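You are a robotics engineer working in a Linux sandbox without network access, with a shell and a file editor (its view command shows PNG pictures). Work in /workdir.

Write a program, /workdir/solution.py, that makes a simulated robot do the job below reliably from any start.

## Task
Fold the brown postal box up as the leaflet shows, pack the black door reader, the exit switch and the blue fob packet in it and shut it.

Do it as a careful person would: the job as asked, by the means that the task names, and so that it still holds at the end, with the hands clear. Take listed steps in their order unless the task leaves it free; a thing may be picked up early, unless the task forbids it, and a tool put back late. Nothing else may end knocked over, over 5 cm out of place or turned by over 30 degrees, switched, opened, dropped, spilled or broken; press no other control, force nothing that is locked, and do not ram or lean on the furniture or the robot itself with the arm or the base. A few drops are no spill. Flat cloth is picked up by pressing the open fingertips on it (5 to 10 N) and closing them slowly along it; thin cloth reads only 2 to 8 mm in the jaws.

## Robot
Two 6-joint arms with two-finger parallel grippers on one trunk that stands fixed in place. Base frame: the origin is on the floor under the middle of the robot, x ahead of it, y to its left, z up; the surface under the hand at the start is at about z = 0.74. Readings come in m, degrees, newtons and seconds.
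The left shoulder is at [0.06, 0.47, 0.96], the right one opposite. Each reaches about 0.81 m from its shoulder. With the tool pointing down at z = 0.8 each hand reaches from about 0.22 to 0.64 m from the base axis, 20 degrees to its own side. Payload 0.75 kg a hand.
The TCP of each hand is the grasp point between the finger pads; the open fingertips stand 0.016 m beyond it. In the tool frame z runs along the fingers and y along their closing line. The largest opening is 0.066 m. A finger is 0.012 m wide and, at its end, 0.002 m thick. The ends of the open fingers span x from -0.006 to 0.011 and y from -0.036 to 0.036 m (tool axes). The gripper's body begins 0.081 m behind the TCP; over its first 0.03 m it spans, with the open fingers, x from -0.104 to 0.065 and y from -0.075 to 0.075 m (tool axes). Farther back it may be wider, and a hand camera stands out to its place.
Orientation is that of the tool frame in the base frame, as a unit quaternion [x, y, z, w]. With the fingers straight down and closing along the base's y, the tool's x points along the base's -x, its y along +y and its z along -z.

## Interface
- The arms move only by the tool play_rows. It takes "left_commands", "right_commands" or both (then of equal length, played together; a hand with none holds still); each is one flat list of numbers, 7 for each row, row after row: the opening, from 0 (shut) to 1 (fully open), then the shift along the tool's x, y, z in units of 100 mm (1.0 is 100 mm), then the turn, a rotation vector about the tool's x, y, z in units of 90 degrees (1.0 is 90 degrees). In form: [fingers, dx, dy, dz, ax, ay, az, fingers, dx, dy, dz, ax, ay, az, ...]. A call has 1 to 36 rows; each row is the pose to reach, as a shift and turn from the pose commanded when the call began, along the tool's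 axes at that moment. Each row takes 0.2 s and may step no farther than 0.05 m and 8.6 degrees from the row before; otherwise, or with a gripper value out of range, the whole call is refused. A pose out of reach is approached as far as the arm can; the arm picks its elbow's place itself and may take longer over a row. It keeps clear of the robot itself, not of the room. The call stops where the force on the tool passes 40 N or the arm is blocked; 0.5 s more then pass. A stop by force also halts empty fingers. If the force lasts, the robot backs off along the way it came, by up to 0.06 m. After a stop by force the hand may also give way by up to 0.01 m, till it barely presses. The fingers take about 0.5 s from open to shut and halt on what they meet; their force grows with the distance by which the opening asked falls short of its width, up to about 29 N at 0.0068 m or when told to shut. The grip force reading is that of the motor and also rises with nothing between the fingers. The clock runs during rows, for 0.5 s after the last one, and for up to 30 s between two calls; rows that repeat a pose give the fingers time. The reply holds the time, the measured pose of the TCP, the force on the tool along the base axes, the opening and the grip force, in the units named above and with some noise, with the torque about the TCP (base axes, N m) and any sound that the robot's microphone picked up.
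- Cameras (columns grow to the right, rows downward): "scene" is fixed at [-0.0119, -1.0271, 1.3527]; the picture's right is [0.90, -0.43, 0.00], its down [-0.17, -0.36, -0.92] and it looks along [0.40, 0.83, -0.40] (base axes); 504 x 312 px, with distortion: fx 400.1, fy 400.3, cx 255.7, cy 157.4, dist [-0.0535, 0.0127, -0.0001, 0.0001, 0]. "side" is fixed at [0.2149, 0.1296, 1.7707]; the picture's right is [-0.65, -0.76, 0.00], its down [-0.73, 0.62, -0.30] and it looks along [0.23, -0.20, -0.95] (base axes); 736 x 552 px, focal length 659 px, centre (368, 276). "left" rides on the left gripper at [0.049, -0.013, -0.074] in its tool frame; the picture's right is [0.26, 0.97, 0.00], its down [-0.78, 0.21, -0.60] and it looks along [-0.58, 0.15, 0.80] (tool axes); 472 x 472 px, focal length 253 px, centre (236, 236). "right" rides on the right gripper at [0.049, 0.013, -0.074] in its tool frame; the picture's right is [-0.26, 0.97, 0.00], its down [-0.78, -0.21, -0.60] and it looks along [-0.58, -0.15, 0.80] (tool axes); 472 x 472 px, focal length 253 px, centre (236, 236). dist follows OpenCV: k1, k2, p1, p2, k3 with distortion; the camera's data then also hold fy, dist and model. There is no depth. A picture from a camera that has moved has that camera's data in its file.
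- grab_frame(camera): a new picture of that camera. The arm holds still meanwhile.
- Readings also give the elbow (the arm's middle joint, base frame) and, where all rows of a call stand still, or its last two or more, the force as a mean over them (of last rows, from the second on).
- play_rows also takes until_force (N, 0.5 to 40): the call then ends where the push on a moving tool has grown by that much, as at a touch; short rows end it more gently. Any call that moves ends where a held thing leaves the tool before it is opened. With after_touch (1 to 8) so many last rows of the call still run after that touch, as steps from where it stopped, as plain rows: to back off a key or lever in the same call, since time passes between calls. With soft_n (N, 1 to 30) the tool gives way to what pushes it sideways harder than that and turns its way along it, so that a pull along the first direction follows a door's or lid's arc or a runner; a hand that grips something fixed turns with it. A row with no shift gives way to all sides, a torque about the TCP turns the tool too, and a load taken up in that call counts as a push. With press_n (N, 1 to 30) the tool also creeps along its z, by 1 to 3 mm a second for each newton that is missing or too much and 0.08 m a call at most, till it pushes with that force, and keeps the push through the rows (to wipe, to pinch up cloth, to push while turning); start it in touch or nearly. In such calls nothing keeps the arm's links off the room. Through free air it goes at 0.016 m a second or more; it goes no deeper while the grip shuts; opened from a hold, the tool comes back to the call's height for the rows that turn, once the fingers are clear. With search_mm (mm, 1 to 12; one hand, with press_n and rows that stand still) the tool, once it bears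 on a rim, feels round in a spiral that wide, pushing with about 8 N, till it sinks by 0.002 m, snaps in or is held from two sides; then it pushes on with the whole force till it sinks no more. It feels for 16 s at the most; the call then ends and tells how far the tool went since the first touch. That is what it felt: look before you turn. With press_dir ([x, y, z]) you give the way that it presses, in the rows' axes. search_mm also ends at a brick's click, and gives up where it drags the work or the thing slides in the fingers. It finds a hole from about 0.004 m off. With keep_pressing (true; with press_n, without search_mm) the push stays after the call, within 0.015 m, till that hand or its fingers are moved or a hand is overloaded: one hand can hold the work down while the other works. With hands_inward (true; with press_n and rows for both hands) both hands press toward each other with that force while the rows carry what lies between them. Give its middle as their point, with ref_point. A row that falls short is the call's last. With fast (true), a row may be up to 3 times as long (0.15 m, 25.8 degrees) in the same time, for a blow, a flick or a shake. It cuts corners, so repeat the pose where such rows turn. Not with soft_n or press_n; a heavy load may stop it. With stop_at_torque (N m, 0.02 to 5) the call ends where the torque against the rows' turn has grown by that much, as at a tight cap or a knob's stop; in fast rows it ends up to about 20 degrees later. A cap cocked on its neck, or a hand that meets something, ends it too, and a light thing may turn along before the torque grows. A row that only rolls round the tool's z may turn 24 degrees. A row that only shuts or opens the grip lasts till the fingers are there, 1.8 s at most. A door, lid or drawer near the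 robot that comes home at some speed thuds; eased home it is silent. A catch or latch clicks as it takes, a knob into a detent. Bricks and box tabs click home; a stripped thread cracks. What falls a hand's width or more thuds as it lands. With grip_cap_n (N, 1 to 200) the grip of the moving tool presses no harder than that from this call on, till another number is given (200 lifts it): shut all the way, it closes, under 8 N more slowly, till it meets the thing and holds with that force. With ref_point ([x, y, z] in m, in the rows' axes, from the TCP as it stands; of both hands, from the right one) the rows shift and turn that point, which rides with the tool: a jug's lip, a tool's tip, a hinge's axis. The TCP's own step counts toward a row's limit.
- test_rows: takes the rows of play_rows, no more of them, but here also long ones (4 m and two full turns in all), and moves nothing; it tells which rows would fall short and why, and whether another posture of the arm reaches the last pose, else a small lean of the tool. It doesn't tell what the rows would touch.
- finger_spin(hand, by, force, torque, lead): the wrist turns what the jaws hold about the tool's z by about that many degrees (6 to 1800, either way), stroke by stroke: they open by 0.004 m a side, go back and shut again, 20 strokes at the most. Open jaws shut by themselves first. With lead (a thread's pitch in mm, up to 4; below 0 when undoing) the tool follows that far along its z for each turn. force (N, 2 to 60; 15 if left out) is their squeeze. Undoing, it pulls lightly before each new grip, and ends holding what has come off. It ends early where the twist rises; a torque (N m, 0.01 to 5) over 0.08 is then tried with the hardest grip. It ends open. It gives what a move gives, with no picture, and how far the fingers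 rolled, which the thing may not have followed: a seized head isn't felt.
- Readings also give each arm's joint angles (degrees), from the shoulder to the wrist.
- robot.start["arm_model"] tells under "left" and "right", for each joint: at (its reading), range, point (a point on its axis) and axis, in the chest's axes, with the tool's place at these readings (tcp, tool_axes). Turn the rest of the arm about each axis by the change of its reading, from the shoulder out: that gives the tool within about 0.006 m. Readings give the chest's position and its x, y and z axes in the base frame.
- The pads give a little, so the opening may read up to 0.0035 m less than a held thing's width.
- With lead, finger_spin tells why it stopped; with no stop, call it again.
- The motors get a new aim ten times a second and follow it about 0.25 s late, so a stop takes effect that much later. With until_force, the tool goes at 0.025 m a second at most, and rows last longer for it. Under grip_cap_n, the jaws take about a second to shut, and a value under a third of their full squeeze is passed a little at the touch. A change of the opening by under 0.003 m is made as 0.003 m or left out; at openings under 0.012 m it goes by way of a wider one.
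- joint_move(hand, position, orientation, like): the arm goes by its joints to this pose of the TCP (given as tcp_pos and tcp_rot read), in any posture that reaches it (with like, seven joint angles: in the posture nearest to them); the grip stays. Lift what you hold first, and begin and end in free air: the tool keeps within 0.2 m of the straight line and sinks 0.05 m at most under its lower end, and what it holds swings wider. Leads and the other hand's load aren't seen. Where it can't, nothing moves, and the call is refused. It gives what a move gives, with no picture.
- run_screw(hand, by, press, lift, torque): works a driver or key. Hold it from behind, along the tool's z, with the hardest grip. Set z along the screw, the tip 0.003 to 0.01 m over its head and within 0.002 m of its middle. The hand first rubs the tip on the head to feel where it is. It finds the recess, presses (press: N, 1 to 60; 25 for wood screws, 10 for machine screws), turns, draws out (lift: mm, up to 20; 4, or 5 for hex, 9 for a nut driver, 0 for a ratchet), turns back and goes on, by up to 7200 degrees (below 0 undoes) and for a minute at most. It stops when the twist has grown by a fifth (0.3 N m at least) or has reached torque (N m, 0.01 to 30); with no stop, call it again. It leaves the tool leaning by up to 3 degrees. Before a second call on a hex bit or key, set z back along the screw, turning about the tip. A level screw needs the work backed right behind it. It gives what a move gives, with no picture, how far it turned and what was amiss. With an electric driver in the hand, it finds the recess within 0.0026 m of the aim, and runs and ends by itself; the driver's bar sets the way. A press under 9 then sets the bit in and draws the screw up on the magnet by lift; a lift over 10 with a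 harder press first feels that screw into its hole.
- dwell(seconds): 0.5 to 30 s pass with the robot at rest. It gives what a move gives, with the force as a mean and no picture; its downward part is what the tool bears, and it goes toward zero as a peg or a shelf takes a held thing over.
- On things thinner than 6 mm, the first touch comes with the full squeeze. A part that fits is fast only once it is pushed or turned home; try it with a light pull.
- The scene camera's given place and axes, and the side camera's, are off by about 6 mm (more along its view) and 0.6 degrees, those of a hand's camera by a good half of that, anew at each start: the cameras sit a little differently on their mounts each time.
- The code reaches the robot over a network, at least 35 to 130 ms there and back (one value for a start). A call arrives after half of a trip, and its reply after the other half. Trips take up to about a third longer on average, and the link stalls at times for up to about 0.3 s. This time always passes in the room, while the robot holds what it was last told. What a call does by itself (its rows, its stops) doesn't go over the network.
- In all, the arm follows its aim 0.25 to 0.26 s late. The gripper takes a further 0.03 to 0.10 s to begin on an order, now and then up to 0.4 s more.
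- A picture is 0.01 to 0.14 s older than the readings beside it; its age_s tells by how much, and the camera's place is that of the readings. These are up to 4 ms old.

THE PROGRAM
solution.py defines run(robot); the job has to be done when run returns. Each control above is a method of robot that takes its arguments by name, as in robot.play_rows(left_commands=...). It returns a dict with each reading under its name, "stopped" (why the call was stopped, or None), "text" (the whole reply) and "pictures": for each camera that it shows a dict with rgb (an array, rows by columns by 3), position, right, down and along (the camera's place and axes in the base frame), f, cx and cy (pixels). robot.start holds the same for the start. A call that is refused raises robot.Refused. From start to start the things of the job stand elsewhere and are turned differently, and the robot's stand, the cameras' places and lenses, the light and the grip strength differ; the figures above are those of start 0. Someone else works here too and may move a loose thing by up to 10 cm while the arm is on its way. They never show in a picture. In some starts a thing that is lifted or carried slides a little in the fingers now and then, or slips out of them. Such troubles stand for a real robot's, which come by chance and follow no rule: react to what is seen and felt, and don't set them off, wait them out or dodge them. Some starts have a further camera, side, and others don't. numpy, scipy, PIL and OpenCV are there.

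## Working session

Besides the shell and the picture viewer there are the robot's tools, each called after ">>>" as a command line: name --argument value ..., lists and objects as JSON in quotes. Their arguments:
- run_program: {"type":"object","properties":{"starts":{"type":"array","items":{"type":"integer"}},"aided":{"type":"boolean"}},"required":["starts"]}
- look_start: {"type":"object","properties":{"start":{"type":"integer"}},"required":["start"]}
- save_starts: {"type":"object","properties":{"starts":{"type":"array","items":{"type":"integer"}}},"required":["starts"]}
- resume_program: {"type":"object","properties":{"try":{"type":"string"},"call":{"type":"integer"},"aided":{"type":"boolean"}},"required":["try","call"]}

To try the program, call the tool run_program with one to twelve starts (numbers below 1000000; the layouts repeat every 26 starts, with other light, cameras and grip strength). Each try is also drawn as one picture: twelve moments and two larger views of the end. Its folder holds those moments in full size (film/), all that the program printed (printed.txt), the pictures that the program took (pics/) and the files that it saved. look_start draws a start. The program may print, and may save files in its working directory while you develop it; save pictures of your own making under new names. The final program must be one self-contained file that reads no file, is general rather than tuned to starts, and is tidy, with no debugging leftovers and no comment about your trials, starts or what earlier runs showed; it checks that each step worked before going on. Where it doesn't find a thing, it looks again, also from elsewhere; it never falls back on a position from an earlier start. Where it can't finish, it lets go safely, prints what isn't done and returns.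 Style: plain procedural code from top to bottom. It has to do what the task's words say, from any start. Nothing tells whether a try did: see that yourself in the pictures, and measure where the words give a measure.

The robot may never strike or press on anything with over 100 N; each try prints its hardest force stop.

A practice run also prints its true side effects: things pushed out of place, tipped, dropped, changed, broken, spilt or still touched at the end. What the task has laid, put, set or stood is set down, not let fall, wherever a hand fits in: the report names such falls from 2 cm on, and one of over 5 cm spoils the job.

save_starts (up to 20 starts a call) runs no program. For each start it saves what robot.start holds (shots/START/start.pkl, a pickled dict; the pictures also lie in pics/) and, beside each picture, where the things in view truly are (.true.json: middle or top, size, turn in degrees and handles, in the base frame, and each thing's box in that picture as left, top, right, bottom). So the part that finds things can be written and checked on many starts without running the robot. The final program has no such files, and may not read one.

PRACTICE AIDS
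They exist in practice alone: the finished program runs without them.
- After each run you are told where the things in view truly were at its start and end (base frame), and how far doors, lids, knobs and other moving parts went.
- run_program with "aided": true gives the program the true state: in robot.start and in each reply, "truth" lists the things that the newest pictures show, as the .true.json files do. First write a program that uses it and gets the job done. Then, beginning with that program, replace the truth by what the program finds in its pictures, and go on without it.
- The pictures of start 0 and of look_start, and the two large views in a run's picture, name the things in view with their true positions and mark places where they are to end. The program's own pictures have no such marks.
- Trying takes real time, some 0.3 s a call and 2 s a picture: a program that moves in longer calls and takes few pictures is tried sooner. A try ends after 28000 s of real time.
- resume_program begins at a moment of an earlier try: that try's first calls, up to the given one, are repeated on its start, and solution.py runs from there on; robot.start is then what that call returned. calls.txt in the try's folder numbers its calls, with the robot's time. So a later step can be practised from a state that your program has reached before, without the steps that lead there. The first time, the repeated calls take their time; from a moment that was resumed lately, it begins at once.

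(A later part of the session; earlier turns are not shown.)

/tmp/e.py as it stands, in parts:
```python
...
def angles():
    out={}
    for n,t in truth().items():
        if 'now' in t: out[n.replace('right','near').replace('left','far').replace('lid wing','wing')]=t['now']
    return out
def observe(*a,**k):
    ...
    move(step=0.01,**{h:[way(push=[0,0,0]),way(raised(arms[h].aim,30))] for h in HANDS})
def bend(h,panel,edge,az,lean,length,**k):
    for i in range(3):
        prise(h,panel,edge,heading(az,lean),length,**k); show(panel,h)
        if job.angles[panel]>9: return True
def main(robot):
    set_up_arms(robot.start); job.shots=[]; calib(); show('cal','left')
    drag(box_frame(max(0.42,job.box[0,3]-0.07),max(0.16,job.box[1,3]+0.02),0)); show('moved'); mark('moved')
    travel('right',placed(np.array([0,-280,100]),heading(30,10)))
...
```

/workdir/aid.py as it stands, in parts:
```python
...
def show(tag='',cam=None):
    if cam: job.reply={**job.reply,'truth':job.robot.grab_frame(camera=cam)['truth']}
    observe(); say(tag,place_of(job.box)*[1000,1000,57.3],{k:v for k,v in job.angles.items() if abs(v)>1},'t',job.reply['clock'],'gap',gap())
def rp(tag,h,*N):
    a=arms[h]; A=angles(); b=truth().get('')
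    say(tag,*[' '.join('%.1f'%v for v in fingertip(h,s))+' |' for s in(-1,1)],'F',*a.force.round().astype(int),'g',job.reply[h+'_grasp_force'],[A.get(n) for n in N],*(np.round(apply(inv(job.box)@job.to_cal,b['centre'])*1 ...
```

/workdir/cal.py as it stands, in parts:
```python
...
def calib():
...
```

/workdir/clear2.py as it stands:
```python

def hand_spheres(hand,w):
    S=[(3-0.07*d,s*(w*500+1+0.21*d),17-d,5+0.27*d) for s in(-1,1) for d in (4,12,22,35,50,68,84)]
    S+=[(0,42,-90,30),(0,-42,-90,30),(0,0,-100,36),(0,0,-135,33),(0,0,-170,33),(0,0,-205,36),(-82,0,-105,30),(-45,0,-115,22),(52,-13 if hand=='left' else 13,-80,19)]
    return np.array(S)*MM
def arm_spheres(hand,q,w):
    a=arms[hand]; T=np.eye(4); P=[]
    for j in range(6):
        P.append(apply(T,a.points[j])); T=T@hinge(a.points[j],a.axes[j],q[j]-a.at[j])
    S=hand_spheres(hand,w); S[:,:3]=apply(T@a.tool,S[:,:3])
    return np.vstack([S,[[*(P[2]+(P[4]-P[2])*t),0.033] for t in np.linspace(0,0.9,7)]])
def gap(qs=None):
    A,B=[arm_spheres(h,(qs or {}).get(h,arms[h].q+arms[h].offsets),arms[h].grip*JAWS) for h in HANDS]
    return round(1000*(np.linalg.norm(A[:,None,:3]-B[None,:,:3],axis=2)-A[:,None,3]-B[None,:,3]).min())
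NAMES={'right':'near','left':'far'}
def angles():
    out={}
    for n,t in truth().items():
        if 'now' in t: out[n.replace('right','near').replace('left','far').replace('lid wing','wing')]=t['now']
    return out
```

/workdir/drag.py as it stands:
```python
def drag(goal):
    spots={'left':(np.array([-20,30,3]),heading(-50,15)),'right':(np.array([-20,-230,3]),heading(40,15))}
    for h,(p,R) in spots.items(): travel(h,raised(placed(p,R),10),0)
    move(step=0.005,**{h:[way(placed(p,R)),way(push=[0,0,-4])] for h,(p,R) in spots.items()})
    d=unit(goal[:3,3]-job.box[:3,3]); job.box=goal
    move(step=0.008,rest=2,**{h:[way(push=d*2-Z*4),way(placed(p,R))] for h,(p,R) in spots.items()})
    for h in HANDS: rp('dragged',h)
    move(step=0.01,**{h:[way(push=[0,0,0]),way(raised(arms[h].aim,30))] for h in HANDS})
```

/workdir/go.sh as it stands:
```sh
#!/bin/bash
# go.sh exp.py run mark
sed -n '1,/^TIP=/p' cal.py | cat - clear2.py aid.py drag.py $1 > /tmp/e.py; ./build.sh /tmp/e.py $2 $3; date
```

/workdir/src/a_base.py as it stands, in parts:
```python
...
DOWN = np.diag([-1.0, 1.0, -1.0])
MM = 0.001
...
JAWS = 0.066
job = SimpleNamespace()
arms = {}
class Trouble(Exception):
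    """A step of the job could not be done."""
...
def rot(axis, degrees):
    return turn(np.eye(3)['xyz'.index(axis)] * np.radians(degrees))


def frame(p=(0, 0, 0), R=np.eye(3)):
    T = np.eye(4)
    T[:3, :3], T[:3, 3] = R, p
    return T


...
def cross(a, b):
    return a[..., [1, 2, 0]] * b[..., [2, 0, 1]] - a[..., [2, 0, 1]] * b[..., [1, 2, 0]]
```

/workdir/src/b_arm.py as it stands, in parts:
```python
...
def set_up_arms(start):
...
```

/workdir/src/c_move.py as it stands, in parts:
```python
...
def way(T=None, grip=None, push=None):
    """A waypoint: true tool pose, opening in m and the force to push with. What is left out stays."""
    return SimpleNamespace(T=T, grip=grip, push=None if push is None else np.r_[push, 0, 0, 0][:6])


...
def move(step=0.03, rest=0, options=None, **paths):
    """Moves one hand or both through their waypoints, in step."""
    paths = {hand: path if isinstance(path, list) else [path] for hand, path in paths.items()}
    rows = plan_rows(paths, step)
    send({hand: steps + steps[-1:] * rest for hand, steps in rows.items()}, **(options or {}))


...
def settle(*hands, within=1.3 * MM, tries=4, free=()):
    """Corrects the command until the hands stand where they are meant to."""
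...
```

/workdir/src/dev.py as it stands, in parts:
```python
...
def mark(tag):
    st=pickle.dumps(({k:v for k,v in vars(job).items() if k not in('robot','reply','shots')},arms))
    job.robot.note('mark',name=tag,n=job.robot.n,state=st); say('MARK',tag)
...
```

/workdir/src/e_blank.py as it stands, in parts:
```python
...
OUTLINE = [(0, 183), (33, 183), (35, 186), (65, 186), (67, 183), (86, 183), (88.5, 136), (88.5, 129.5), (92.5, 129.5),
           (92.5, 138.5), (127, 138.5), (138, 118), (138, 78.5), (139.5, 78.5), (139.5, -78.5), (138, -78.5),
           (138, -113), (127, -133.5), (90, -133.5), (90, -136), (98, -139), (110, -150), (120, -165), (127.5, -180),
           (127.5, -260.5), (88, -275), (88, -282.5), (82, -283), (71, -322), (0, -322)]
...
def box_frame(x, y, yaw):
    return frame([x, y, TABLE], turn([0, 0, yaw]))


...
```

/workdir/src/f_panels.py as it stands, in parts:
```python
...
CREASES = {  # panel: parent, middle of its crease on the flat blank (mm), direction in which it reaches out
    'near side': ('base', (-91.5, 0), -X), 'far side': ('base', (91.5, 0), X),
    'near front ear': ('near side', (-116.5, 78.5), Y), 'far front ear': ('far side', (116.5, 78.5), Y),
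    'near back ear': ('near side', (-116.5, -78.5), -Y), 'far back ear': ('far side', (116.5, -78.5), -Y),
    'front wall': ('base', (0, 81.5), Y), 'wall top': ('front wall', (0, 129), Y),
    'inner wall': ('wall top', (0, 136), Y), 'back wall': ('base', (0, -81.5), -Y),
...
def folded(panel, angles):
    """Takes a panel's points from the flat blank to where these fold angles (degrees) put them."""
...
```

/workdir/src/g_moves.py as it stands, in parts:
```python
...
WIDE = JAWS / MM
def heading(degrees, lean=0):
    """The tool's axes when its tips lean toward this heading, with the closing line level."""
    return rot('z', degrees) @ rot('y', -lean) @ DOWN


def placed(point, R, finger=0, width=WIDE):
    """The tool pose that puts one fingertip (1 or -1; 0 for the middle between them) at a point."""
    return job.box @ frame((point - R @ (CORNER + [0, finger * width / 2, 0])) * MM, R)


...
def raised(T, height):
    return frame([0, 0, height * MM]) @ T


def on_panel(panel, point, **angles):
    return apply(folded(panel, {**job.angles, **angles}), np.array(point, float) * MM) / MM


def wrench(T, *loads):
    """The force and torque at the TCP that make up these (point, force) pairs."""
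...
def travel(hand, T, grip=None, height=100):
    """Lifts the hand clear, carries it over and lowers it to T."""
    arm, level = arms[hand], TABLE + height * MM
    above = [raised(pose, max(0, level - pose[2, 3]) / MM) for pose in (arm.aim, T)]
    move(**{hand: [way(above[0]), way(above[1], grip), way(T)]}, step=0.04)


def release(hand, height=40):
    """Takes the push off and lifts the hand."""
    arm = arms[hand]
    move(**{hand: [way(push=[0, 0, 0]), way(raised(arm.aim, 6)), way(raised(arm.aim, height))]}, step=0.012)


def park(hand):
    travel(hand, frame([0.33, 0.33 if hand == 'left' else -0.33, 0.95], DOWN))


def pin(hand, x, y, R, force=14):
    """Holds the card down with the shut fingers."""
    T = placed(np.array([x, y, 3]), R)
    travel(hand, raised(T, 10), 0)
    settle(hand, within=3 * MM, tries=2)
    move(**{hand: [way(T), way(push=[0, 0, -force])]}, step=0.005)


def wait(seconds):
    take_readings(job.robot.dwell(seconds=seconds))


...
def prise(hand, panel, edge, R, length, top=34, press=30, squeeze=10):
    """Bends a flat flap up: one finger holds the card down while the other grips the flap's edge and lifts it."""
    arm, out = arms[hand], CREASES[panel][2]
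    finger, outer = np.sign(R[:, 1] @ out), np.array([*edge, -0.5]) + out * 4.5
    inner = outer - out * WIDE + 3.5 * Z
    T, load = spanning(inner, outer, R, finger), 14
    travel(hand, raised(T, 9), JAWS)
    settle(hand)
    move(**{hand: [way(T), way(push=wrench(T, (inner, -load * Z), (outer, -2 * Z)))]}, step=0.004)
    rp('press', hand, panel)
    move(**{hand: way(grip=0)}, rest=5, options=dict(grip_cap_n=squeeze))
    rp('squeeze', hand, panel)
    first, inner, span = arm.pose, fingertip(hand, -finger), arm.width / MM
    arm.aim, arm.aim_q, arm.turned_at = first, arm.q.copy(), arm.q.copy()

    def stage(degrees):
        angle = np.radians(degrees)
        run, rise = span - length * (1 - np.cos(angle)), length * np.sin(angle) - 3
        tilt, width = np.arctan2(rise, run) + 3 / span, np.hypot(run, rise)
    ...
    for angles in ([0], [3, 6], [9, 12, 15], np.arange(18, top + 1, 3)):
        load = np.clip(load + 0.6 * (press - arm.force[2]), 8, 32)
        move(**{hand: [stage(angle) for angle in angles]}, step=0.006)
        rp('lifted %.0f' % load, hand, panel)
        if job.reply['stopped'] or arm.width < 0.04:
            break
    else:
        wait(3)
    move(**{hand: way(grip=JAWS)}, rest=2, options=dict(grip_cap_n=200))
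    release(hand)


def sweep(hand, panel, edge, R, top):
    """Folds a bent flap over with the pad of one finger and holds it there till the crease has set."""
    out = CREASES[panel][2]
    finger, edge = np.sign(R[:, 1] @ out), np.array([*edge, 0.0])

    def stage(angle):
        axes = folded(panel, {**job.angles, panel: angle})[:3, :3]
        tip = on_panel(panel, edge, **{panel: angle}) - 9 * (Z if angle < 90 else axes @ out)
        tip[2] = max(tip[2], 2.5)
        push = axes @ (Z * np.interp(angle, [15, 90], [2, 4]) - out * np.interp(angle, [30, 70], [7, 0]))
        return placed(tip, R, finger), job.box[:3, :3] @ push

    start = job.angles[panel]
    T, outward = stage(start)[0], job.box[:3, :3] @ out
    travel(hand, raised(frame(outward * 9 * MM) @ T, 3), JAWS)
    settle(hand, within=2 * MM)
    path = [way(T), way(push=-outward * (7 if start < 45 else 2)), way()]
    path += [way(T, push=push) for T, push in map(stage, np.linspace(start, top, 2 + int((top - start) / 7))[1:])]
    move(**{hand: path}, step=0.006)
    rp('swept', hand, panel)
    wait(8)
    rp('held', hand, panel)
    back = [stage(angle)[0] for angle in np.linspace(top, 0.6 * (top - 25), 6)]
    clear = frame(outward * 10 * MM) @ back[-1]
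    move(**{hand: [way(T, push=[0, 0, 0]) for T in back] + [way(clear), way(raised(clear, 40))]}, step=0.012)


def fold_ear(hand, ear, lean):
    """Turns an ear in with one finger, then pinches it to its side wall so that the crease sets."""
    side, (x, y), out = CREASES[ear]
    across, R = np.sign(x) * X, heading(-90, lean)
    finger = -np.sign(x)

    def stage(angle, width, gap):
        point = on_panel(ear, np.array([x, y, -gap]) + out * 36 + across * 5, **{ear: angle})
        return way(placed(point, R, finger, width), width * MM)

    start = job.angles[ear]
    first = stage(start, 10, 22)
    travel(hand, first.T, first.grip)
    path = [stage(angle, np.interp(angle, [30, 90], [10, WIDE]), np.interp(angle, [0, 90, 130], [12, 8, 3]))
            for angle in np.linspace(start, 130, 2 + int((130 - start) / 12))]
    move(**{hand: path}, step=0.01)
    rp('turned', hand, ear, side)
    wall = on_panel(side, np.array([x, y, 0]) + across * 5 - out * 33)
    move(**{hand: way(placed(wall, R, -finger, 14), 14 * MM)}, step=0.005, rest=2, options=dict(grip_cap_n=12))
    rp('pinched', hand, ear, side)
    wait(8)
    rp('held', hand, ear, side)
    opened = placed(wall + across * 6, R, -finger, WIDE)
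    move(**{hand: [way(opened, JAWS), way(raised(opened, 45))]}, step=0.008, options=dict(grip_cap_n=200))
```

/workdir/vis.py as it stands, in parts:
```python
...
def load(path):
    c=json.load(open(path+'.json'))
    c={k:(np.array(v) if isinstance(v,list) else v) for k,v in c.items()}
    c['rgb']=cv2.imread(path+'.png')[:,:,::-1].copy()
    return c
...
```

```bash
cd /workdir && python3 - <<'E'
exec(open('lib.py').read())
import json
for d in ('031_start0','031_start4'):
    L=pickle.load(open(f'runs/{d}/log.pkl','rb')); n=0
    for k,a,r in L[1:]:
        if k=='note': continue
        n+=1
        if r.get('stopped'): print(d,n,r['stopped'][:100],[k for k in a], r['left_tcp_pos'],r['right_tcp_pos'])
O=np.array(OUTLINE+[(-x,y) for x,y in OUTLINE[::-1]],np.float32)
for s in range(26):
    T={t['name']:t for f in glob.glob(f'shots/{s}/pics/*.true.json') for t in json.load(open(f))['things']}
    b=np.array(T['brown postal box']['centre'][:2]); o=T['order board']
    R=rot('z',o['yaw'])[:2,:2]
    P=np.array([R@(np.array([u,v])*o['size'][:2]/2)+o['centre'][:2] for u in np.linspace(-1,1,21) for v in np.linspace(-1,1,21)])
    cl=lambda g: min(-cv2.pointPolygonTest(O,tuple(((p-g)*1000).astype(float)),True) for p in P)
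    print(s,b,o['centre'][:2],o['yaw'],'clear now %d at(.40,.15) %d (.40,.17) %d'%(cl(b),cl(np.array([.4,.15])),cl(np.array([.4,.17]))))
E
grep -h "press " runs/031_start0/out.txt | sed -n 4p;  grep -h "press " runs/031_start22/out.txt | sed -n 4p
```

```text
031_start0 59 stopped in row 1 (left hand): the force on the tool passed its limit at 47 N (the readings are from  ['left_commands', 'grip_cap_n'] [0.3404, 0.2083, 0.7722] [0.4559, -0.0654, 0.8588]
031_start4 59 stopped in row 1 (left hand): the force on the tool passed its limit at 46 N (the readings are from  ['left_commands', 'grip_cap_n'] [0.31, 0.144, 0.7691] [0.423, -0.1297, 0.8562]
0 [0.5 0.2] [0.473, -0.264] -89.0 clear now 70 at(.40,.15) 22 (.40,.17) 42
1 [0.35 0.15] [0.34, -0.308] 177.0 clear now 2 at(.40,.15) 5 (.40,.17) 25
2 [0.4 0.2] [0.396, -0.27] -73.0 clear now 49 at(.40,.15) 4 (.40,.17) 21
3 [0.45 0.05] [0.432, -0.401] -90.0 clear now 59 at(.40,.15) 159 (.40,.17) 179
4 [0.35 0.1 ] [0.35, -0.39] -109.0 clear now 65 at(.40,.15) 129 (.40,.17) 148
[81] press 129.8 -224.1 0.7 | 64.8 -223.9 3.5 | F 1 0 8 g 0.1 [0.0] 0 0 2  
[77] press 130.2 -220.3 -0.8 | 65.1 -220.3 1.8 | F 1 0 11 g 0.1 [0.1] 0 0 2  Traceback (most recent call last):
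  File "<stdin>", line 12, in <module>
KeyError: 'order board'
```

```bash
cd /workdir; python3 - <<'E'
exec(open('lib.py').read())
import json
O=np.array(OUTLINE+[(-x,y) for x,y in OUTLINE[::-1]],np.float32)
for s in range(26):
    T={t['name']:t for f in glob.glob(f'shots/{s}/pics/*.true.json') for t in json.load(open(f))['things']}
    b=np.array(T['brown postal box']['centre'][:2]); o=T.get('order board') or {**T['exit switch'],'size':[.14,.26]}
    R=rot('z',o['yaw'])[:2,:2]
    P=np.array([R@(np.array([u,v])*o['size'][:2]/2)+o['centre'][:2] for u in np.linspace(-1,1,21) for v in np.linspace(-1,1,21)])
    cl=lambda g: min(-cv2.pointPolygonTest(O,tuple(((p-g)*1000).astype(float)),True) for p in P)
    print(s,*b,*o['centre'][:2],o['yaw'],'| %d %d'%(cl(b),cl(np.array([.4,.15]))),end=' ;; ')
E
```

```text
0 0.5 0.2 0.473 -0.264 -89.0 | 70 22 ;; 1 0.35 0.15 0.34 -0.308 177.0 | 2 5 ;; 2 0.4 0.2 0.396 -0.27 -73.0 | 49 4 ;; 3 0.45 0.05 0.432 -0.401 -90.0 | 59 159 ;; 4 0.35 0.1 0.35 -0.39 -109.0 | 65 129 ;; 5 0.35 0.15 0.325 -0.318 81.0 | 67 75 ;; 6 0.45 0.1 0.432 -0.36 -91.0 | 67 116 ;; 7 0.35 0.1 0.363 -0.351 -92.0 | 56 107 ;; 8 0.35 0.05 0.341 -0.38 -84.0 | 29 124 ;; 9 0.4 0.15 0.382 -0.322 -106.0 | 59 59 ;; 10 0.45 0.15 0.447 -0.297 -96.0 | 47 41 ;; 11 0.395 0.096 0.398 -0.348 -89.0 | 50 104 ;; 12 0.5 0.2 0.478 -0.265 -72.0 | 37 20 ;; 13 0.4 0.1 0.371 -0.334 -82.0 | 27 76 ;; 14 0.45 0.1 0.412 -0.384 -173.0 | 24 74 ;; 15 0.5 0.2 0.477 -0.261 -97.0 | 62 3 ;; 16 0.45 0.1 0.424 -0.337 81.0 | 36 78 ;; 17 0.4 0.15 0.396 -0.328 -74.0 | 59 59 ;; 18 0.4 0.2 0.381 -0.279 -76.0 | 60 12 ;; 19 0.45 0.05 0.426 -0.386 -75.0 | 16 125 ;; 20 0.45 0.05 0.428 -0.379 -113.0 | 10 91 ;; 21 0.5 0.2 0.497 -0.256 -88.0 | 61 14 ;; 22 0.45 0.15 0.422 -0.279 -86.0 | 29 33 ;; 23 0.45 0.05 0.435 -0.395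 -78.0 | 32 140 ;; 24 0.35 0.05 0.336 -0.422 -88.0 | 76 175 ;; 25 0.4 0.1 0.419 -0.38 -99.0 | 72 121 ;; 
```

```bash
cd /workdir && python3 - <<'E'
s=open('src/g_moves.py').read()
a=s.index("def pin("); b=s.index("def wait(")
s=s[:a]+'''def bear_down(hand, push_for, load, force):
    """Presses down until the wrist reads this force; gives the load that had to be asked for."""
    for _ in range(3):
        short = force - arms[hand].force[2]
        if abs(short) < 4:
            break
        load = np.clip(load + 0.7 * short, 2, 32)
        move(**{hand: way(push=push_for(load))})
    return load


def pin(hand, x, y, R, force=20):
    """Holds the card down with the shut fingers."""
    T = placed(np.array([x, y, 3]), R)
    travel(hand, raised(T, 10), 0)
    settle(hand, within=3 * MM, tries=2)
    move(**{hand: [way(T), way(push=-10 * Z)]}, step=0.005)
    bear_down(hand, lambda load: -load * Z, 10, force)


'''+s[b:]
s=s.replace("""    rp('press', hand, panel)
""","""    load = bear_down(hand, lambda load: wrench(T, (inner, -load * Z), (outer, -2 * Z)), load, 24)
    rp('press', hand, panel)
""")
s=s.replace("""    move(**{hand: way(grip=JAWS)}, rest=2, options=dict(grip_cap_n=200))
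    release(hand)
""","""    move(**{hand: way(push=arm.push / 4)})
    move(**{hand: way(grip=JAWS)}, rest=1, options=dict(grip_cap_n=200))
    release(hand)
""")
open('src/g_moves.py','w').write(s)
s=open('aid.py').read()
s=s.replace("def rp(tag,h,*N):\n","MUTE=set()\ndef rp(tag,h,*N):\n    if tag.split()[0] in MUTE and not job.reply['stopped']: return\n")
s=s.replace("{k:v for k,v in job.angles.items() if abs(v)>1}","' '.join(''.join(w[0] for w in k.split())+'=%.0f'%v for k,v in job.angles.items() if abs(v)>1)")
s+='''
def bend(h,panel,edge,az,lean,length,**k):
    for i in range(3):
        prise(h,panel,edge,heading(az,lean),length,**k); show(panel,h)
        if job.angles[panel]>9: return True
    raise Trouble(panel)
'''
open('aid.py','w').write(s)
s=open('drag.py').read()
s=s.replace("way(push=d*2-Z*4)","way(push=d*5-Z*4)")
open('drag.py','w').write(s)
E
cat > e19.py <<'E'
def main(robot):
    MUTE.update(['press','squeeze','lifted','dragged'])
    set_up_arms(robot.start); job.shots=[]; calib(); show('cal','left')
    drag(box_frame(0.405,0.175 if job.box[1,3]>0.18 else 0.155,0)); show('moved'); mark('moved')
    travel('right',placed(np.array([0,-280,100]),heading(30,10)))
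    bend('left','far side',(139.5,0),-90,5,48)
    bend('left','near side',(-139.5,0),-90,5,48)
    park('left'); pin('right',0,-55,heading(65,42)); show('pinned','left'); rp('pin','right'); mark('pinned')
    sweep('left','far side',(139.5,30),heading(-90,15),133); show('','left')
    sweep('left','near side',(-139.5,30),heading(-90,15),133); show('','left'); mark('sides')
    fold_ear('left','far front ear',10); show('','left')
    fold_ear('left','near front ear',10); show('','left'); mark('fe')
E
./go.sh e19.py
```

```text
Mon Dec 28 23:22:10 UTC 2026
```

>>> run_program --starts '[22]' --aided true

```text
start 22: the program ran to its end; ended at 207 s after 95 calls; force stops 0; side effects: kitbox is still touched; picture: runs/032_start22/film.png
truly, at the start (base frame, m): brown postal box middle [0.45, 0.15, 0.741], turned -180.0 degrees; black door reader middle [0.512, -0.274, 0.757], turned -86.0 degrees; brown postal box inside top [0.45, 0.148, 0.743], turned -180.0 degrees; exit switch middle [0.427, -0.279, 0.757], turned -86.0 degrees; blue fob packet middle [0.344, -0.284, 0.756], turned -86.0 degrees; brown postal box lid flap middle [0.45, -0.153, 0.741], turned to 0.0 degrees (shut 90.0, open 0.0); order board middle [0.422, -0.279, 0.744], turned -86.0 degrees; brown postal box right back ear middle [0.335, 0.044, 0.741], turned to 0.0 degrees (shut 90.0, open 0.0); brown postal box right side middle [0.334, 0.15, 0.741], turned to 0.0 degrees (shut 90.0, open 0.0); brown postal box back wall middle [0.45, 0.044, 0.741], turned to -0.0 degrees (shut 90.0, open 0.0); brown postal box lid middle [0.45, -0.057, 0.741], turned to 0.0 degrees (shut 90.0, open 0.0); brown postal box right lid wing middle [0.345, -0.06, 0.741], turned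 to 0.0 degrees (shut 90.0, open 0.0); brown postal box right front ear middle [0.334, 0.257, 0.741], turned to -0.0 degrees (shut 90.0, open 0.0); brown postal box left lid wing middle [0.555, -0.06, 0.741], turned to 0.0 degrees (shut 90.0, open 0.0); brown postal box front wall middle [0.45, 0.255, 0.741], turned to -0.0 degrees (shut 90.0, open 0.0); brown postal box left back ear middle [0.565, 0.044, 0.741], turned to 0.0 degrees (shut 90.0, open 0.0)
truly, at the end (base frame, m): brown postal box middle [0.409, 0.152, 0.741], turned 178.0 degrees; black door reader middle [0.512, -0.274, 0.757], turned -86.0 degrees; brown postal box inside top [0.409, 0.151, 0.743], turned 178.0 degrees; exit switch middle [0.427, -0.279, 0.757], turned -86.0 degrees; blue fob packet middle [0.344, -0.284, 0.756], turned -86.0 degrees; brown postal box back wall middle [0.406, 0.047, 0.742], turned to 0.1 degrees (shut 90.0, open 0.0); brown postal box right side middle [0.312, 0.155, 0.765], turned to 75.8 degrees (shut 90.0, open 0.0); brown postal box right front ear middle [0.315, 0.263, 0.765], turned to 0.4 degrees (shut 90.0, open 0.0); brown postal box right back ear middle [0.309, 0.05, 0.765], turned to -0.8 degrees (shut 90.0, open 0.0); brown postal box left back ear middle [0.504, 0.044, 0.765], turned to -1.2 degrees (shut 90.0, open 0.0); brown postal box left side middle [0.506, 0.149, 0.765], turned to 77.1 degrees (shut 90.0, open 0.0); brown postal box front wall middle [0.413, 0.258, 0.742], turned to 0.1 degrees (shut 90.0, open 0.0); brown postal box lid middle [0.403, -0.054, 0.742], turned to -0.1 degrees (shut 90.0, open 0.0); brown postal box wall top middle [0.413, 0.285, 0.742], turned to 0.5 degrees (shut 90.0, open 0.0); brown postal box inner wall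 middle [0.414, 0.312, 0.742], turned to 0.8 degrees (shut 90.0, open 0.0); brown postal box right lid wing middle [0.298, -0.054, 0.742], turned to 0.0 degrees (shut 90.0, open 0.0)
truly, parts that move: brown postal box lid flap turns from 90 (shut) to 0 (open) degrees: 0 at the start, 0 to 0 on the way, 0 at the end; brown postal box right back ear turns from 90 (shut) to 0 (open) degrees: 0 at the start, -0.8 to 0 on the way, -0.8 at the end; brown postal box right side turns from 90 (shut) to 0 (open) degrees: 0 at the start, 0 to 126 on the way, 75.8 at the end; brown postal box back wall turns from 90 (shut) to 0 (open) degrees: -0 at the start, -0 to 0.1 on the way, 0.1 at the end; brown postal box lid turns from 90 (shut) to 0 (open) degrees: 0 at the start, -0.1 to 0 on the way, -0.1 at the end; brown postal box right lid wing turns from 90 (shut) to 0 (open) degrees: 0 at the start, 0 to 0 on the way, 0 at the end; brown postal box right front ear turns from 90 (shut) to 0 (open) degrees: -0 at the start, -0 to 0.6 on the way, 0.4 at the end; brown postal box left lid wing turns from 90 (shut) to 0 (open) degrees: 0 at the start, 0 to 0 on the way, 0 at the end
```

```bash
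cd /workdir; cat $(ls -d runs/* | tail -1)/out.txt | cut -c1-200 | tail -n +3
```

```text
[26] cal [457.1 150.1   0.2]  t 43.7 gap 504
[31] moved [412.5 154.8  -0.3]  t 55.6 gap 116
[31] MARK moved
[48] far side [402.8 153.9  -0.2] fs=15 t 86.5 gap 119
[62] near side [408.1 151.9   0.2] ns=15 fs=15 t 114.7 gap 118
[69] pinned [409.2 153.6   0.1] ns=15 fs=15 t 126.1 gap 183
[69] pin -1.0 -53.9 3.5 | -1.0 -53.9 3.5 | F -4 -6 22 g 25.1 [] 0 -1 1  
[69] MARK pinned
[73] swept 0.7 31.1 32.3 | 66.7 30.8 32.6 | F 6 -1 1 g 0.1 [127.7] -1 1 1 ('gap', 3) 
[74] held -1.3 30.6 32.0 | 64.7 30.1 32.3 | F 4 0 0 g 0.2 [130.8] -1 1 1 ('gap', 1) 
[76]  [407.7 154.9   0.8] ns=15 fs=76 t 148.9 gap 60
[80] swept -64.8 29.9 35.3 | 1.2 29.9 35.6 | F -10 7 11 g 0.1 [124.9] 3 -1 1 ('gap', -2) 
[81] held -63.4 29.4 34.8 | 2.6 29.3 35.3 | F -8 4 8 g 0.0 [126.0] 4 -1 1 ('gap', -2) 
[83]  [412.5 153.9  -0.4] ns=74 fs=76 t 169.9 gap 55
[83] MARK sides
[85] turned 73.2 65.2 38.3 | 139.0 66.0 38.5 | F -2 3 2 g 0.0 [0.4, 117.2] -2 0 1  
[86] pinched 79.5 52.0 31.5 | 119.3 52.8 31.9 | F 1 2 3 g 0.0 [2.0, 112.6] -2 0 1  
[87] held 89.8 49.8 29.8 | 103.4 50.0 29.9 | F 1 2 3 g 0.1 [2.1, 102.2] -2 0 1  
[89]  [408.9 154.9   1.5] ns=74 fs=77 ffe=2 fbe=-1 iw=1 t 188.1 gap 47
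[91] turned -136.2 59.7 39.3 | -70.4 59.7 39.4 | F -3 3 2 g 0.1 [0.6, 114.6] 5 -2 1  
[92] pinched -110.5 44.4 30.0 | -77.5 44.5 30.1 | F -2 2 1 g 0.2 [0.6, 110.6] 5 -2 1  
[93] held -100.8 43.3 30.3 | -86.9 43.4 30.3 | F -3 2 0 g 0.1 [0.6, 100.3] 5 -2 1  
[95]  [416.5 152.7  -1.4] ns=76 fs=77 ffe=2 fbe=-1 t 206.6 gap 41
[95] MARK fe
```

```bash
cd /workdir
python3 - <<'E'
s=open('src/g_moves.py').read()
a=s.index("def fold_ear(")
s=s[:a]+'''def fold_ear(hand, ear, top=145):
    """Takes an ear between the fingers and turns it in about its crease, far enough for the crease to set."""
    side, (x, y), out = CREASES[ear]
    down, way_round = -np.sign(x) * X, np.sign(x * y)
    along = way_round * Y
    on_ear = frame((np.array([x, y, 1.5]) - 16 * down + 35 * out - 2 * along) * MM,
                   np.transpose([along, cross(down, along), down]))

    def stage(angle, tilt=82):
        return job.box @ folded(ear, {side: tilt, ear: angle}) @ on_ear

    first = stage(job.angles[ear], job.angles[side])
    travel(hand, first @ frame([0, 0, -0.03]), 0.03)
    settle(hand, within=3 * MM, tries=1)
    move(**{hand: [way(first), way(grip=4.5 * MM), way()]}, step=0.008)
    rp('forked', hand, ear, side)
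    for part in np.array_split(np.linspace(job.angles[ear], top, 13), 3):
        move(**{hand: [way(stage(angle)) for angle in part]})
        rp('turned', hand, ear, side)
    wait(6)
    rp('held', hand, ear, side)
    back = [stage(angle) for angle in np.linspace(top, 0.62 * (top - 15), 6)]
    move(**{hand: [way(T) for T in back] + [way(grip=0.022), way(), way(back[-1] @ frame([0, 0, -0.04]))]}, step=0.012)
'''
open('src/g_moves.py','w').write(s)
E
cat > e20.py <<'E'
def main(robot):
    observe(); park('left'); release('right'); pin('right',-20,-265,heading(60,30),14); show('pinned','left'); mark('lidpin')
    for e in ('far front ear','near front ear','near back ear'):
        fold_ear('left',e); show('','left')
        if job.angles[e]<30: return
    mark('ears')
E
./go.sh e20.py runs/032_start22 sides
```

```text
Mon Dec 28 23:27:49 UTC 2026resume call 83
```

>>> resume_program --try "runs/032_start22" --call 83 --aided true

```text
start 22: the program ran to its end; ended at 267 s after 32 calls; force stops 0; side effects: kitbox lid is still touched; picture: runs/033_start22/film.png
truly, at the start (base frame, m): brown postal box middle [0.45, 0.15, 0.741], turned -180.0 degrees; black door reader middle [0.512, -0.274, 0.757], turned -86.0 degrees; brown postal box inside top [0.45, 0.148, 0.743], turned -180.0 degrees; exit switch middle [0.427, -0.279, 0.757], turned -86.0 degrees; blue fob packet middle [0.344, -0.284, 0.756], turned -86.0 degrees; brown postal box lid flap middle [0.45, -0.153, 0.741], turned to 0.0 degrees (shut 90.0, open 0.0); order board middle [0.422, -0.279, 0.744], turned -86.0 degrees; brown postal box right back ear middle [0.335, 0.044, 0.741], turned to 0.0 degrees (shut 90.0, open 0.0); brown postal box right side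 middle [0.334, 0.15, 0.741], turned to 0.0 degrees (shut 90.0, open 0.0); brown postal box back wall middle [0.45, 0.044, 0.741], turned to -0.0 degrees (shut 90.0, open 0.0); brown postal box lid middle [0.45, -0.057, 0.741], turned to 0.0 degrees (shut 90.0, open 0.0); brown postal box right lid wing middle [0.345, -0.06, 0.741], turned to 0.0 degrees (shut 90.0, open 0.0); brown postal box right front ear middle [0.334, 0.257, 0.741], turned to -0.0 degrees (shut 90.0, open 0.0); brown postal box left lid wing middle [0.555, -0.06, 0.741], turned to 0.0 degrees (shut 90.0, open 0.0); brown postal box front wall middle [0.45, 0.255, 0.741], turned to -0.0 degrees (shut 90.0, open 0.0); brown postal box left back ear middle [0.565, 0.044, 0.741], turned to 0.0 degrees (shut 90.0, open 0.0)
truly, at the end (base frame, m): brown postal box middle [0.405, 0.154, 0.742], turned 180.0 degrees; black door reader middle [0.512, -0.274, 0.757], turned -86.0 degrees; brown postal box inside top [0.405, 0.152, 0.743], turned 180.0 degrees; exit switch middle [0.427, -0.279, 0.757], turned -86.0 degrees; blue fob packet middle [0.344, -0.284, 0.756], turned -86.0 degrees; brown postal box lid flap middle [0.403, -0.149, 0.741], turned to 0.0 degrees (shut 90.0, open 0.0); brown postal box right back ear middle [0.332, 0.072, 0.772], turned to 81.0 degrees (shut 90.0, open 0.0); brown postal box lid middle [0.404, -0.053, 0.741], turned to -0.0 degrees (shut 90.0, open 0.0); brown postal box right lid wing middle [0.298, -0.055, 0.741], turned to 0.0 degrees (shut 90.0, open 0.0); brown postal box back wall middle [0.404, 0.048, 0.741], turned to -0.0 degrees (shut 90.0, open 0.0); brown postal box right side middle [0.307, 0.154, 0.765], turned to 74.2 degrees (shut 90.0, open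 0.0); brown postal box left lid wing middle [0.509, -0.057, 0.742], turned to 0.0 degrees (shut 90.0, open 0.0); order board middle [0.422, -0.279, 0.744], turned -86.0 degrees; brown postal box right front ear middle [0.335, 0.236, 0.772], turned to 82.9 degrees (shut 90.0, open 0.0); brown postal box left back ear middle [0.502, 0.048, 0.765], turned to 0.0 degrees (shut 90.0, open 0.0); brown postal box left side middle [0.503, 0.153, 0.765], turned to 74.4 degrees (shut 90.0, open 0.0)
truly, parts that move: brown postal box lid flap turns from 90 (shut) to 0 (open) degrees: 0 at the start, 0 to 0 on the way, 0 at the end; brown postal box right back ear turns from 90 (shut) to 0 (open) degrees: 0 at the start, 0 to 138.1 on the way, 81 at the end; brown postal box right side turns from 90 (shut) to 0 (open) degrees: 0 at the start, 0 to 126 on the way, 74.2 at the end; brown postal box back wall turns from 90 (shut) to 0 (open) degrees: -0 at the start, -0 to 0.9 on the way, -0 at the end; brown postal box lid turns from 90 (shut) to 0 (open) degrees: 0 at the start, 0 to 0.6 on the way, -0 at the end; brown postal box right lid wing turns from 90 (shut) to 0 (open) degrees: 0 at the start, 0 to 0 on the way, 0 at the end; brown postal box right front ear turns from 90 (shut) to 0 (open) degrees: -0 at the start, -0 to 141.3 on the way, 82.9 at the end; brown postal box left lid wing turns from 90 (shut) to 0 (open) degrees: 0 at the start, 0 to 0 on the way, 0 at the end
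```

```bash
cd /workdir; cat $(ls -d runs/* | tail -1)/out.txt | cut -c1-200
```

```text
[88] pinned [412.  153.8  -0.3] ns=74 fs=76 t 180.8 gap 345
[88] MARK lidpin
[91] forked 96.2 117.6 26.1 | 100.0 117.6 25.2 | F 0 0 1 g 0.1 [-1.1, 75.7] 0 -1 2  
[92] turned 64.3 105.8 29.5 | 67.1 108.9 29.2 | F 4 -1 -2 g 0.4 [44.0, 78.3] 0 -1 4  
[93] turned 55.3 72.0 33.0 | 54.8 76.2 33.1 | F -2 3 1 g 0.1 [93.2, 74.9] 0 -1 3  
[94] turned 72.6 41.5 29.5 | 68.7 44.2 30.0 | F -2 2 1 g 3.0 [140.3, 73.6] 0 -1 3  
[95] held 73.5 40.7 30.0 | 69.8 43.4 30.5 | F -2 2 1 g 2.3 [141.7, 73.8] 0 -1 4  
[97]  [411.8 153.7  -0.2] ns=74 fs=74 ffe=83 t 209.4 gap 245
[100] forked -95.9 106.5 26.5 | -99.8 106.5 25.4 | F -1 0 0 g 0.0 [0.0, 74.0] 0 -1 2  
[101] turned -73.7 97.7 27.1 | -76.5 100.8 26.7 | F -2 3 0 g 0.4 [43.5, 82.2] 0 -1 2  
[102] turned -67.9 76.0 28.8 | -67.5 80.2 28.8 | F -2 2 1 g 0.4 [91.9, 79.3] 0 -1 2  
[103] turned -80.4 56.2 27.0 | -76.8 58.7 27.5 | F 0 0 2 g 1.7 [139.9, 76.5] 0 -1 2  
[104] held -81.1 55.9 26.5 | -77.5 58.5 27.0 | F 0 0 2 g 0.9 [141.3, 76.4] 0 -1 2  
[106]  [411.8 153.7  -0.2] ns=74 fs=74 nfe=83 ffe=83 t 238.4 gap 241
[109] forked -97.7 -106.9 22.3 | -93.6 -106.9 23.5 | F -1 2 1 g 0.5 [3.6, 73.9] 0 -1 2  
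[110] turned -76.3 -101.1 26.3 | -73.5 -97.9 26.7 | F 2 -4 -2 g 0.3 [43.6, 81.7] 0 -1 2  
[111] turned -65.7 -80.1 27.6 | -66.2 -75.7 27.5 | F 2 -3 -1 g 1.2 [90.2, 81.4] 0 -1 2  
[112] turned -74.9 -57.0 27.3 | -78.5 -54.4 26.8 | F 2 -1 -2 g 1.3 [138.1, 78.3] 0 0 2  
[113] held -75.2 -57.1 27.7 | -78.9 -54.4 27.2 | F 1 -2 -3 g 1.4 [138.0, 77.5] 0 0 2  
[115]  [411.7 153.8  -0.2] ns=74 fs=74 nfe=83 ffe=83 nbe=81 t 267.3 gap 85
[115] MARK ears
```

```bash
cd /workdir; ls runs/033_start22/pics | tail -8; python3 - <<'E'
import cv2,glob,numpy as np
fs=sorted(glob.glob('/workdir/runs/033_start22/pics/*left.png'))[-3:]
ims=[cv2.imread(f) for f in fs]
fl=sorted(glob.glob('/workdir/runs/033_start22/film/*.png'))[-1]
f=cv2.imread(fl); print(f.shape)
cv2.imwrite('/tmp/m.png',np.hstack(ims))
E
```

```text
112_left.json
112_left.png
124_left.json
124_left.png
135_left.json
135_left.png
146_left.json
146_left.png
(400, 640, 3)
```

View /tmp/m.png

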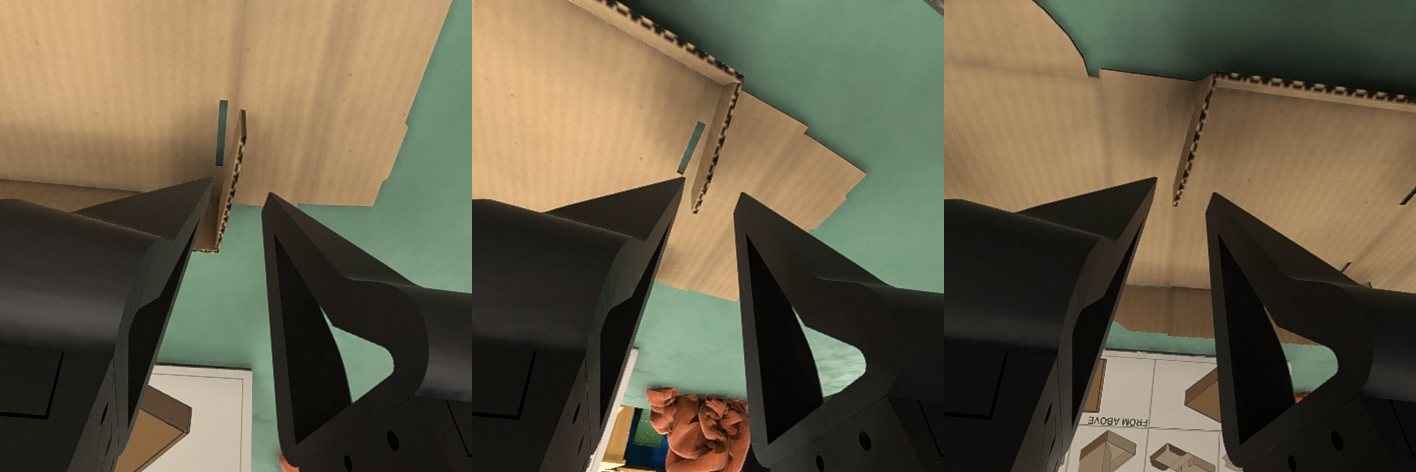

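```bash
cd /workdir && python3 - <<'E'
s=open('src/g_moves.py').read()
s=s.replace('''def sweep(hand, panel, edge, R, top):''','''def sweep(hand, panel, edge, R, top, end=None):''')
s=s.replace('''    finger, edge = np.sign(R[:, 1] @ out), np.array([*edge, 0.0])
''','''    finger, length = np.sign(R[:, 1] @ out), np.subtract(edge, CREASES[panel][1]) @ out[:2]
''')
s=s.replace("tip = on_panel(panel, edge, **{panel: angle})","tip = on_panel(end or panel, [*edge, 0], **{panel: angle})")
s=s.replace("np.interp(angle, [15, 90], [2, 4]) - out","np.interp(angle, [15, 90], [100, 200]) / length - out")
s+='''

def roll_over(hand):
    """Curls the inner wall down over the ears and pinches it to the front wall, so that its tabs take."""
    def stage(front, curl):
        angles = {'front wall': front, 'wall top': max(curl / 2 - 10, curl - 90), 'inner wall': min(curl / 2 + 10, 90)}
        inner = on_panel('inner wall', [0, 172, 0], **angles)
        tilt = np.interp(curl, [90, 135, 180], [30, 16, 0])
        R = rot('x', -tilt) @ DOWN
        width = min(WIDE, (np.interp(curl, [60, 95], [100, 83]) - inner[1]) / np.cos(np.radians(tilt)))
        press = folded('inner wall', angles)[:3, 2] * np.interp(curl, [20, 60, 150, 180], [2, 5, 5, 0])
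        press[1] = min(press[1], np.interp(curl, [20, 90], [-2, -4]))
        return way(placed(inner, R, -1, width) @ frame([0.006, 0, 0]), width * MM, job.box[:3, :3] @ press)

    first = stage(job.angles['front wall'] - 12, 20)
    travel(hand, first.T, JAWS, height=150)
    settle(hand, within=2 * MM, tries=2)
    move(**{hand: [stage(front, 20) for front in np.linspace(job.angles['front wall'], 88, 5)]}, step=0.01)
    rp('upright', hand, 'front wall', 'wall top', 'inner wall')
    for part in np.array_split(np.linspace(30, 180, 21), 7):
        move(**{hand: [stage(90, curl) for curl in part]}, step=0.005)
        rp('curl %d' % part[-1], hand, 'front wall', 'wall top', 'inner wall', 'far side', 'far front ear')
    move(**{hand: way(grip=0)}, rest=3)
    rp('pinched', hand, 'front wall', 'wall top', 'inner wall', 'far side', 'far front ear')
    wait(3)
    rp('held', hand, 'front wall', 'wall top', 'inner wall', 'far side', 'far front ear')
    mark('pinched')
    move(**{hand: [way(push=[0, 0, 0]), way(grip=0.03), way()]})
    rp('open', hand, 'front wall', 'wall top', 'inner wall', 'far side', 'far front ear')
    release(hand, 70)
'''
open('src/g_moves.py','w').write(s)
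E
cat > e21.py <<'E'
def main(robot):
    MUTE.update(['press','squeeze','lifted','dragged'])
    observe(); bend('left','inner wall',(0,183),0,0,50,top=45)
    release('right'); pin('right',5,-58,heading(75,40)); show('pinned','left'); mark('basepin')
    sweep('left','front wall',(0,183),heading(0,0),90,'inner wall'); show('','left'); mark('front')
    if job.angles['front wall']<30: return
    roll_over('left'); show('','left'); mark('rolled')
E
./go.sh e21.py runs/033_start22 ears
```

```text
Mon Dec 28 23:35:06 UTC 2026resume call 115
```

>>> resume_program --try "runs/033_start22" --call 115 --aided true

```text
start 22: the program ran to its end; ended at 376 s after 56 calls; force stops 0; side effects: kitbox is still touched; kitbox inner is still touched; picture: runs/034_start22/film.png
truly, at the start (base frame, m): brown postal box middle [0.45, 0.15, 0.741], turned -180.0 degrees; black door reader middle [0.512, -0.274, 0.757], turned -86.0 degrees; brown postal box inside top [0.45, 0.148, 0.743], turned -180.0 degrees; exit switch middle [0.427, -0.279, 0.757], turned -86.0 degrees; blue fob packet middle [0.344, -0.284, 0.756], turned -86.0 degrees; brown postal box lid flap middle [0.45, -0.153, 0.741], turned to 0.0 degrees (shut 90.0, open 0.0); order board middle [0.422, -0.279, 0.744], turned -86.0 degrees; brown postal box right back ear middle [0.335, 0.044, 0.741], turned to 0.0 degrees (shut 90.0, open 0.0); brown postal box right side middle [0.334, 0.15, 0.741], turned to 0.0 degrees (shut 90.0, open 0.0); brown postal box back wall middle [0.45, 0.044, 0.741], turned to -0.0 degrees (shut 90.0, open 0.0); brown postal box lid middle [0.45, -0.057, 0.741], turned to 0.0 degrees (shut 90.0, open 0.0); brown postal box right lid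 wing middle [0.345, -0.06, 0.741], turned to 0.0 degrees (shut 90.0, open 0.0); brown postal box right front ear middle [0.334, 0.257, 0.741], turned to -0.0 degrees (shut 90.0, open 0.0); brown postal box left lid wing middle [0.555, -0.06, 0.741], turned to 0.0 degrees (shut 90.0, open 0.0); brown postal box front wall middle [0.45, 0.255, 0.741], turned to -0.0 degrees (shut 90.0, open 0.0); brown postal box left back ear middle [0.565, 0.044, 0.741], turned to 0.0 degrees (shut 90.0, open 0.0)
truly, at the end (base frame, m): brown postal box middle [0.41, 0.153, 0.741], turned 179.0 degrees; black door reader middle [0.512, -0.274, 0.757], turned -86.0 degrees; brown postal box inside top [0.41, 0.151, 0.743], turned 179.0 degrees; exit switch middle [0.427, -0.279, 0.757], turned -86.0 degrees; blue fob packet middle [0.344, -0.284, 0.756], turned -86.0 degrees; brown postal box inner wall middle [0.412, 0.246, 0.819], turned to 5.5 degrees (shut 90.0, open 0.0); brown postal box wall top middle [0.412, 0.244, 0.792], turned to 2.2 degrees (shut 90.0, open 0.0); brown postal box back wall middle [0.409, 0.047, 0.742], turned to 0.0 degrees (shut 90.0, open 0.0); brown postal box front wall middle [0.412, 0.239, 0.765], turned to 78.8 degrees (shut 90.0, open 0.0); brown postal box right back ear middle [0.335, 0.071, 0.773], turned to 80.7 degrees (shut 90.0, open 0.0); brown postal box left front ear middle [0.482, 0.232, 0.773], turned to 85.7 degrees (shut 90.0, open 0.0); brown postal box right front ear middle [0.34, 0.234, 0.773], turned to 85.4 degrees (shut 90.0, open 0.0); brown postal box left back ear middle [0.507, 0.046, 0.764], turned to 0.0 degrees (shut 90.0, open 0.0); brown postal box left side middle [0.509, 0.151, 0.765], turned to 73.3 degrees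 (shut 90.0, open 0.0); brown postal box right side middle [0.311, 0.154, 0.764], turned to 71.6 degrees (shut 90.0, open 0.0); brown postal box lid middle [0.407, -0.053, 0.742], turned to -0.0 degrees (shut 90.0, open 0.0)
truly, parts that move: brown postal box lid flap turns from 90 (shut) to 0 (open) degrees: 0 at the start, 0 to 0.1 on the way, 0.1 at the end; brown postal box right back ear turns from 90 (shut) to 0 (open) degrees: 0 at the start, 0 to 138.1 on the way, 80.7 at the end; brown postal box right side turns from 90 (shut) to 0 (open) degrees: 0 at the start, 0 to 82.2 on the way, 71.6 at the end; brown postal box back wall turns from 90 (shut) to 0 (open) degrees: -0 at the start, -0.1 to 0.9 on the way, 0 at the end; brown postal box lid turns from 90 (shut) to 0 (open) degrees: 0 at the start, -0.1 to 0.6 on the way, -0 at the end; brown postal box right lid wing turns from 90 (shut) to 0 (open) degrees: 0 at the start, 0 to 0 on the way, 0 at the end; brown postal box right front ear turns from 90 (shut) to 0 (open) degrees: -0 at the start, -0 to 141.3 on the way, 85.4 at the end; brown postal box left lid wing turns from 90 (shut) to 0 (open) degrees: 0 at the start, 0 to 0 on the way, 0 at the end
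```

```bash
cd /workdir; cat $(ls -d runs/* | tail -1)/out.txt | cut -c1-200
```

```text
[128] inner wall [412.2 153.8  -0.3] ns=74 fs=74 nfe=83 ffe=83 nbe=81 t 289.8 gap 294
[142] inner wall [414.5 152.9  -0.6] ns=74 fs=74 nfe=83 ffe=83 nbe=81 iw=18 t 317.5 gap 215
[148] pinned [415.3 155.   -0.5] ns=74 fs=74 nfe=83 ffe=83 nbe=81 iw=18 t 325.6 gap 53
[148] MARK basepin
[152] swept -2.1 1.8 91.4 | -1.5 67.8 91.8 | F -2 4 2 g 0.1 [83.1] 1 0 1 ('gap', -3) 
[153] held -1.7 0.4 91.5 | -1.0 66.3 91.8 | F -2 3 1 g 0.0 [85.4] 1 0 1 ('gap', -4) 
[155]  [416.3 155.8  -0.6] ns=73 fs=74 nfe=83 ffe=83 nbe=81 fw=48 wt=1 iw=19 t 351.7 gap 91
[155] MARK front
[159] upright -7.5 72.6 90.9 | -7.1 98.6 75.8 | F -3 2 1 g 0.7 [75.7, 2.3, 5.7] 0 0 1  
[160] curl 45 -7.8 53.3 81.2 | -7.5 98.0 55.7 | F -2 2 1 g 0.6 [74.2, 2.1, 5.3, 73.7, 84.2] 0 0 1  
[161] curl 67 -10.0 43.4 66.4 | -9.9 95.4 36.8 | F -2 2 2 g 0.6 [71.2, 0.5, 4.9, 73.7, 83.2] 0 0 1  
[162] curl 90 -8.5 41.6 51.5 | -8.5 85.8 26.4 | F -2 6 2 g 1.4 [83.7, 0.5, 4.8, 73.6, 87.5] 0 0 1  
[163] curl 112 -7.8 42.0 38.3 | -7.4 83.4 20.9 | F -2 6 4 g 1.7 [89.8, 0.5, 4.8, 73.6, 89.6] 0 0 1  
[164] curl 135 -6.8 49.7 27.5 | -6.5 84.4 17.6 | F -2 7 3 g 2.1 [85.9, 0.5, 4.8, 73.5, 88.2] 0 0 1  
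[165] curl 157 -5.9 59.3 19.3 | -5.8 83.1 16.0 | F -3 7 4 g 2.6 [89.5, 0.5, 4.7, 73.5, 89.4] 1 0 1  
[166] curl 180 -4.7 72.9 14.6 | -4.6 83.0 14.6 | F -3 7 3 g 2.9 [90.5, -1.3, 2.4, 73.4, 90.0] 1 -1 1  
[167] pinched -3.6 78.4 14.5 | -3.6 80.2 14.5 | F -4 8 5 g 32.2 [90.6, -1.3, 2.4, 73.3, 90.5] 1 -3 1  
[168] held -3.4 78.2 14.5 | -3.4 80.0 14.5 | F -3 8 4 g 32.9 [90.6, -1.3, 2.4, 73.3, 90.4] 1 -3 1  
[168] MARK pinched
[169] open -2.0 62.0 14.7 | -1.9 91.9 14.6 | F -1 2 1 g 0.1 [76.1, 1.5, 4.8, 73.3, 84.8] 1 -3 1  
[171]  [417.4 152.8  -0.8] ns=72 fs=73 nfe=85 ffe=86 nbe=81 fw=79 wt=2 iw=6 t 375.8 gap 50
[171] MARK rolled
```

```bash
cd /workdir && python3 - <<'E'
s=open('src/g_moves.py').read()
s=s.replace("width = min(WIDE, (np.interp(curl, [60, 95], [100, 83]) - inner[1]) / np.cos(np.radians(tilt)))",
"width = min(WIDE, (np.interp(curl, [20, 60, 95], [220, 100, 83]) - inner[1]) / np.cos(np.radians(tilt)))")
s=s.replace("first = stage(job.angles['front wall'] - 12, 20)","first = stage(job.angles['front wall'] - 14, 20)")
open('src/g_moves.py','w').write(s)
E
cat > e22.py <<'E'
def main(robot):
    observe(); roll_over('left'); show('','left'); mark('rolled')
E
./go.sh e22.py runs/034_start22 front
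```

```text
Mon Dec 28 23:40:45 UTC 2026resume call 155
```

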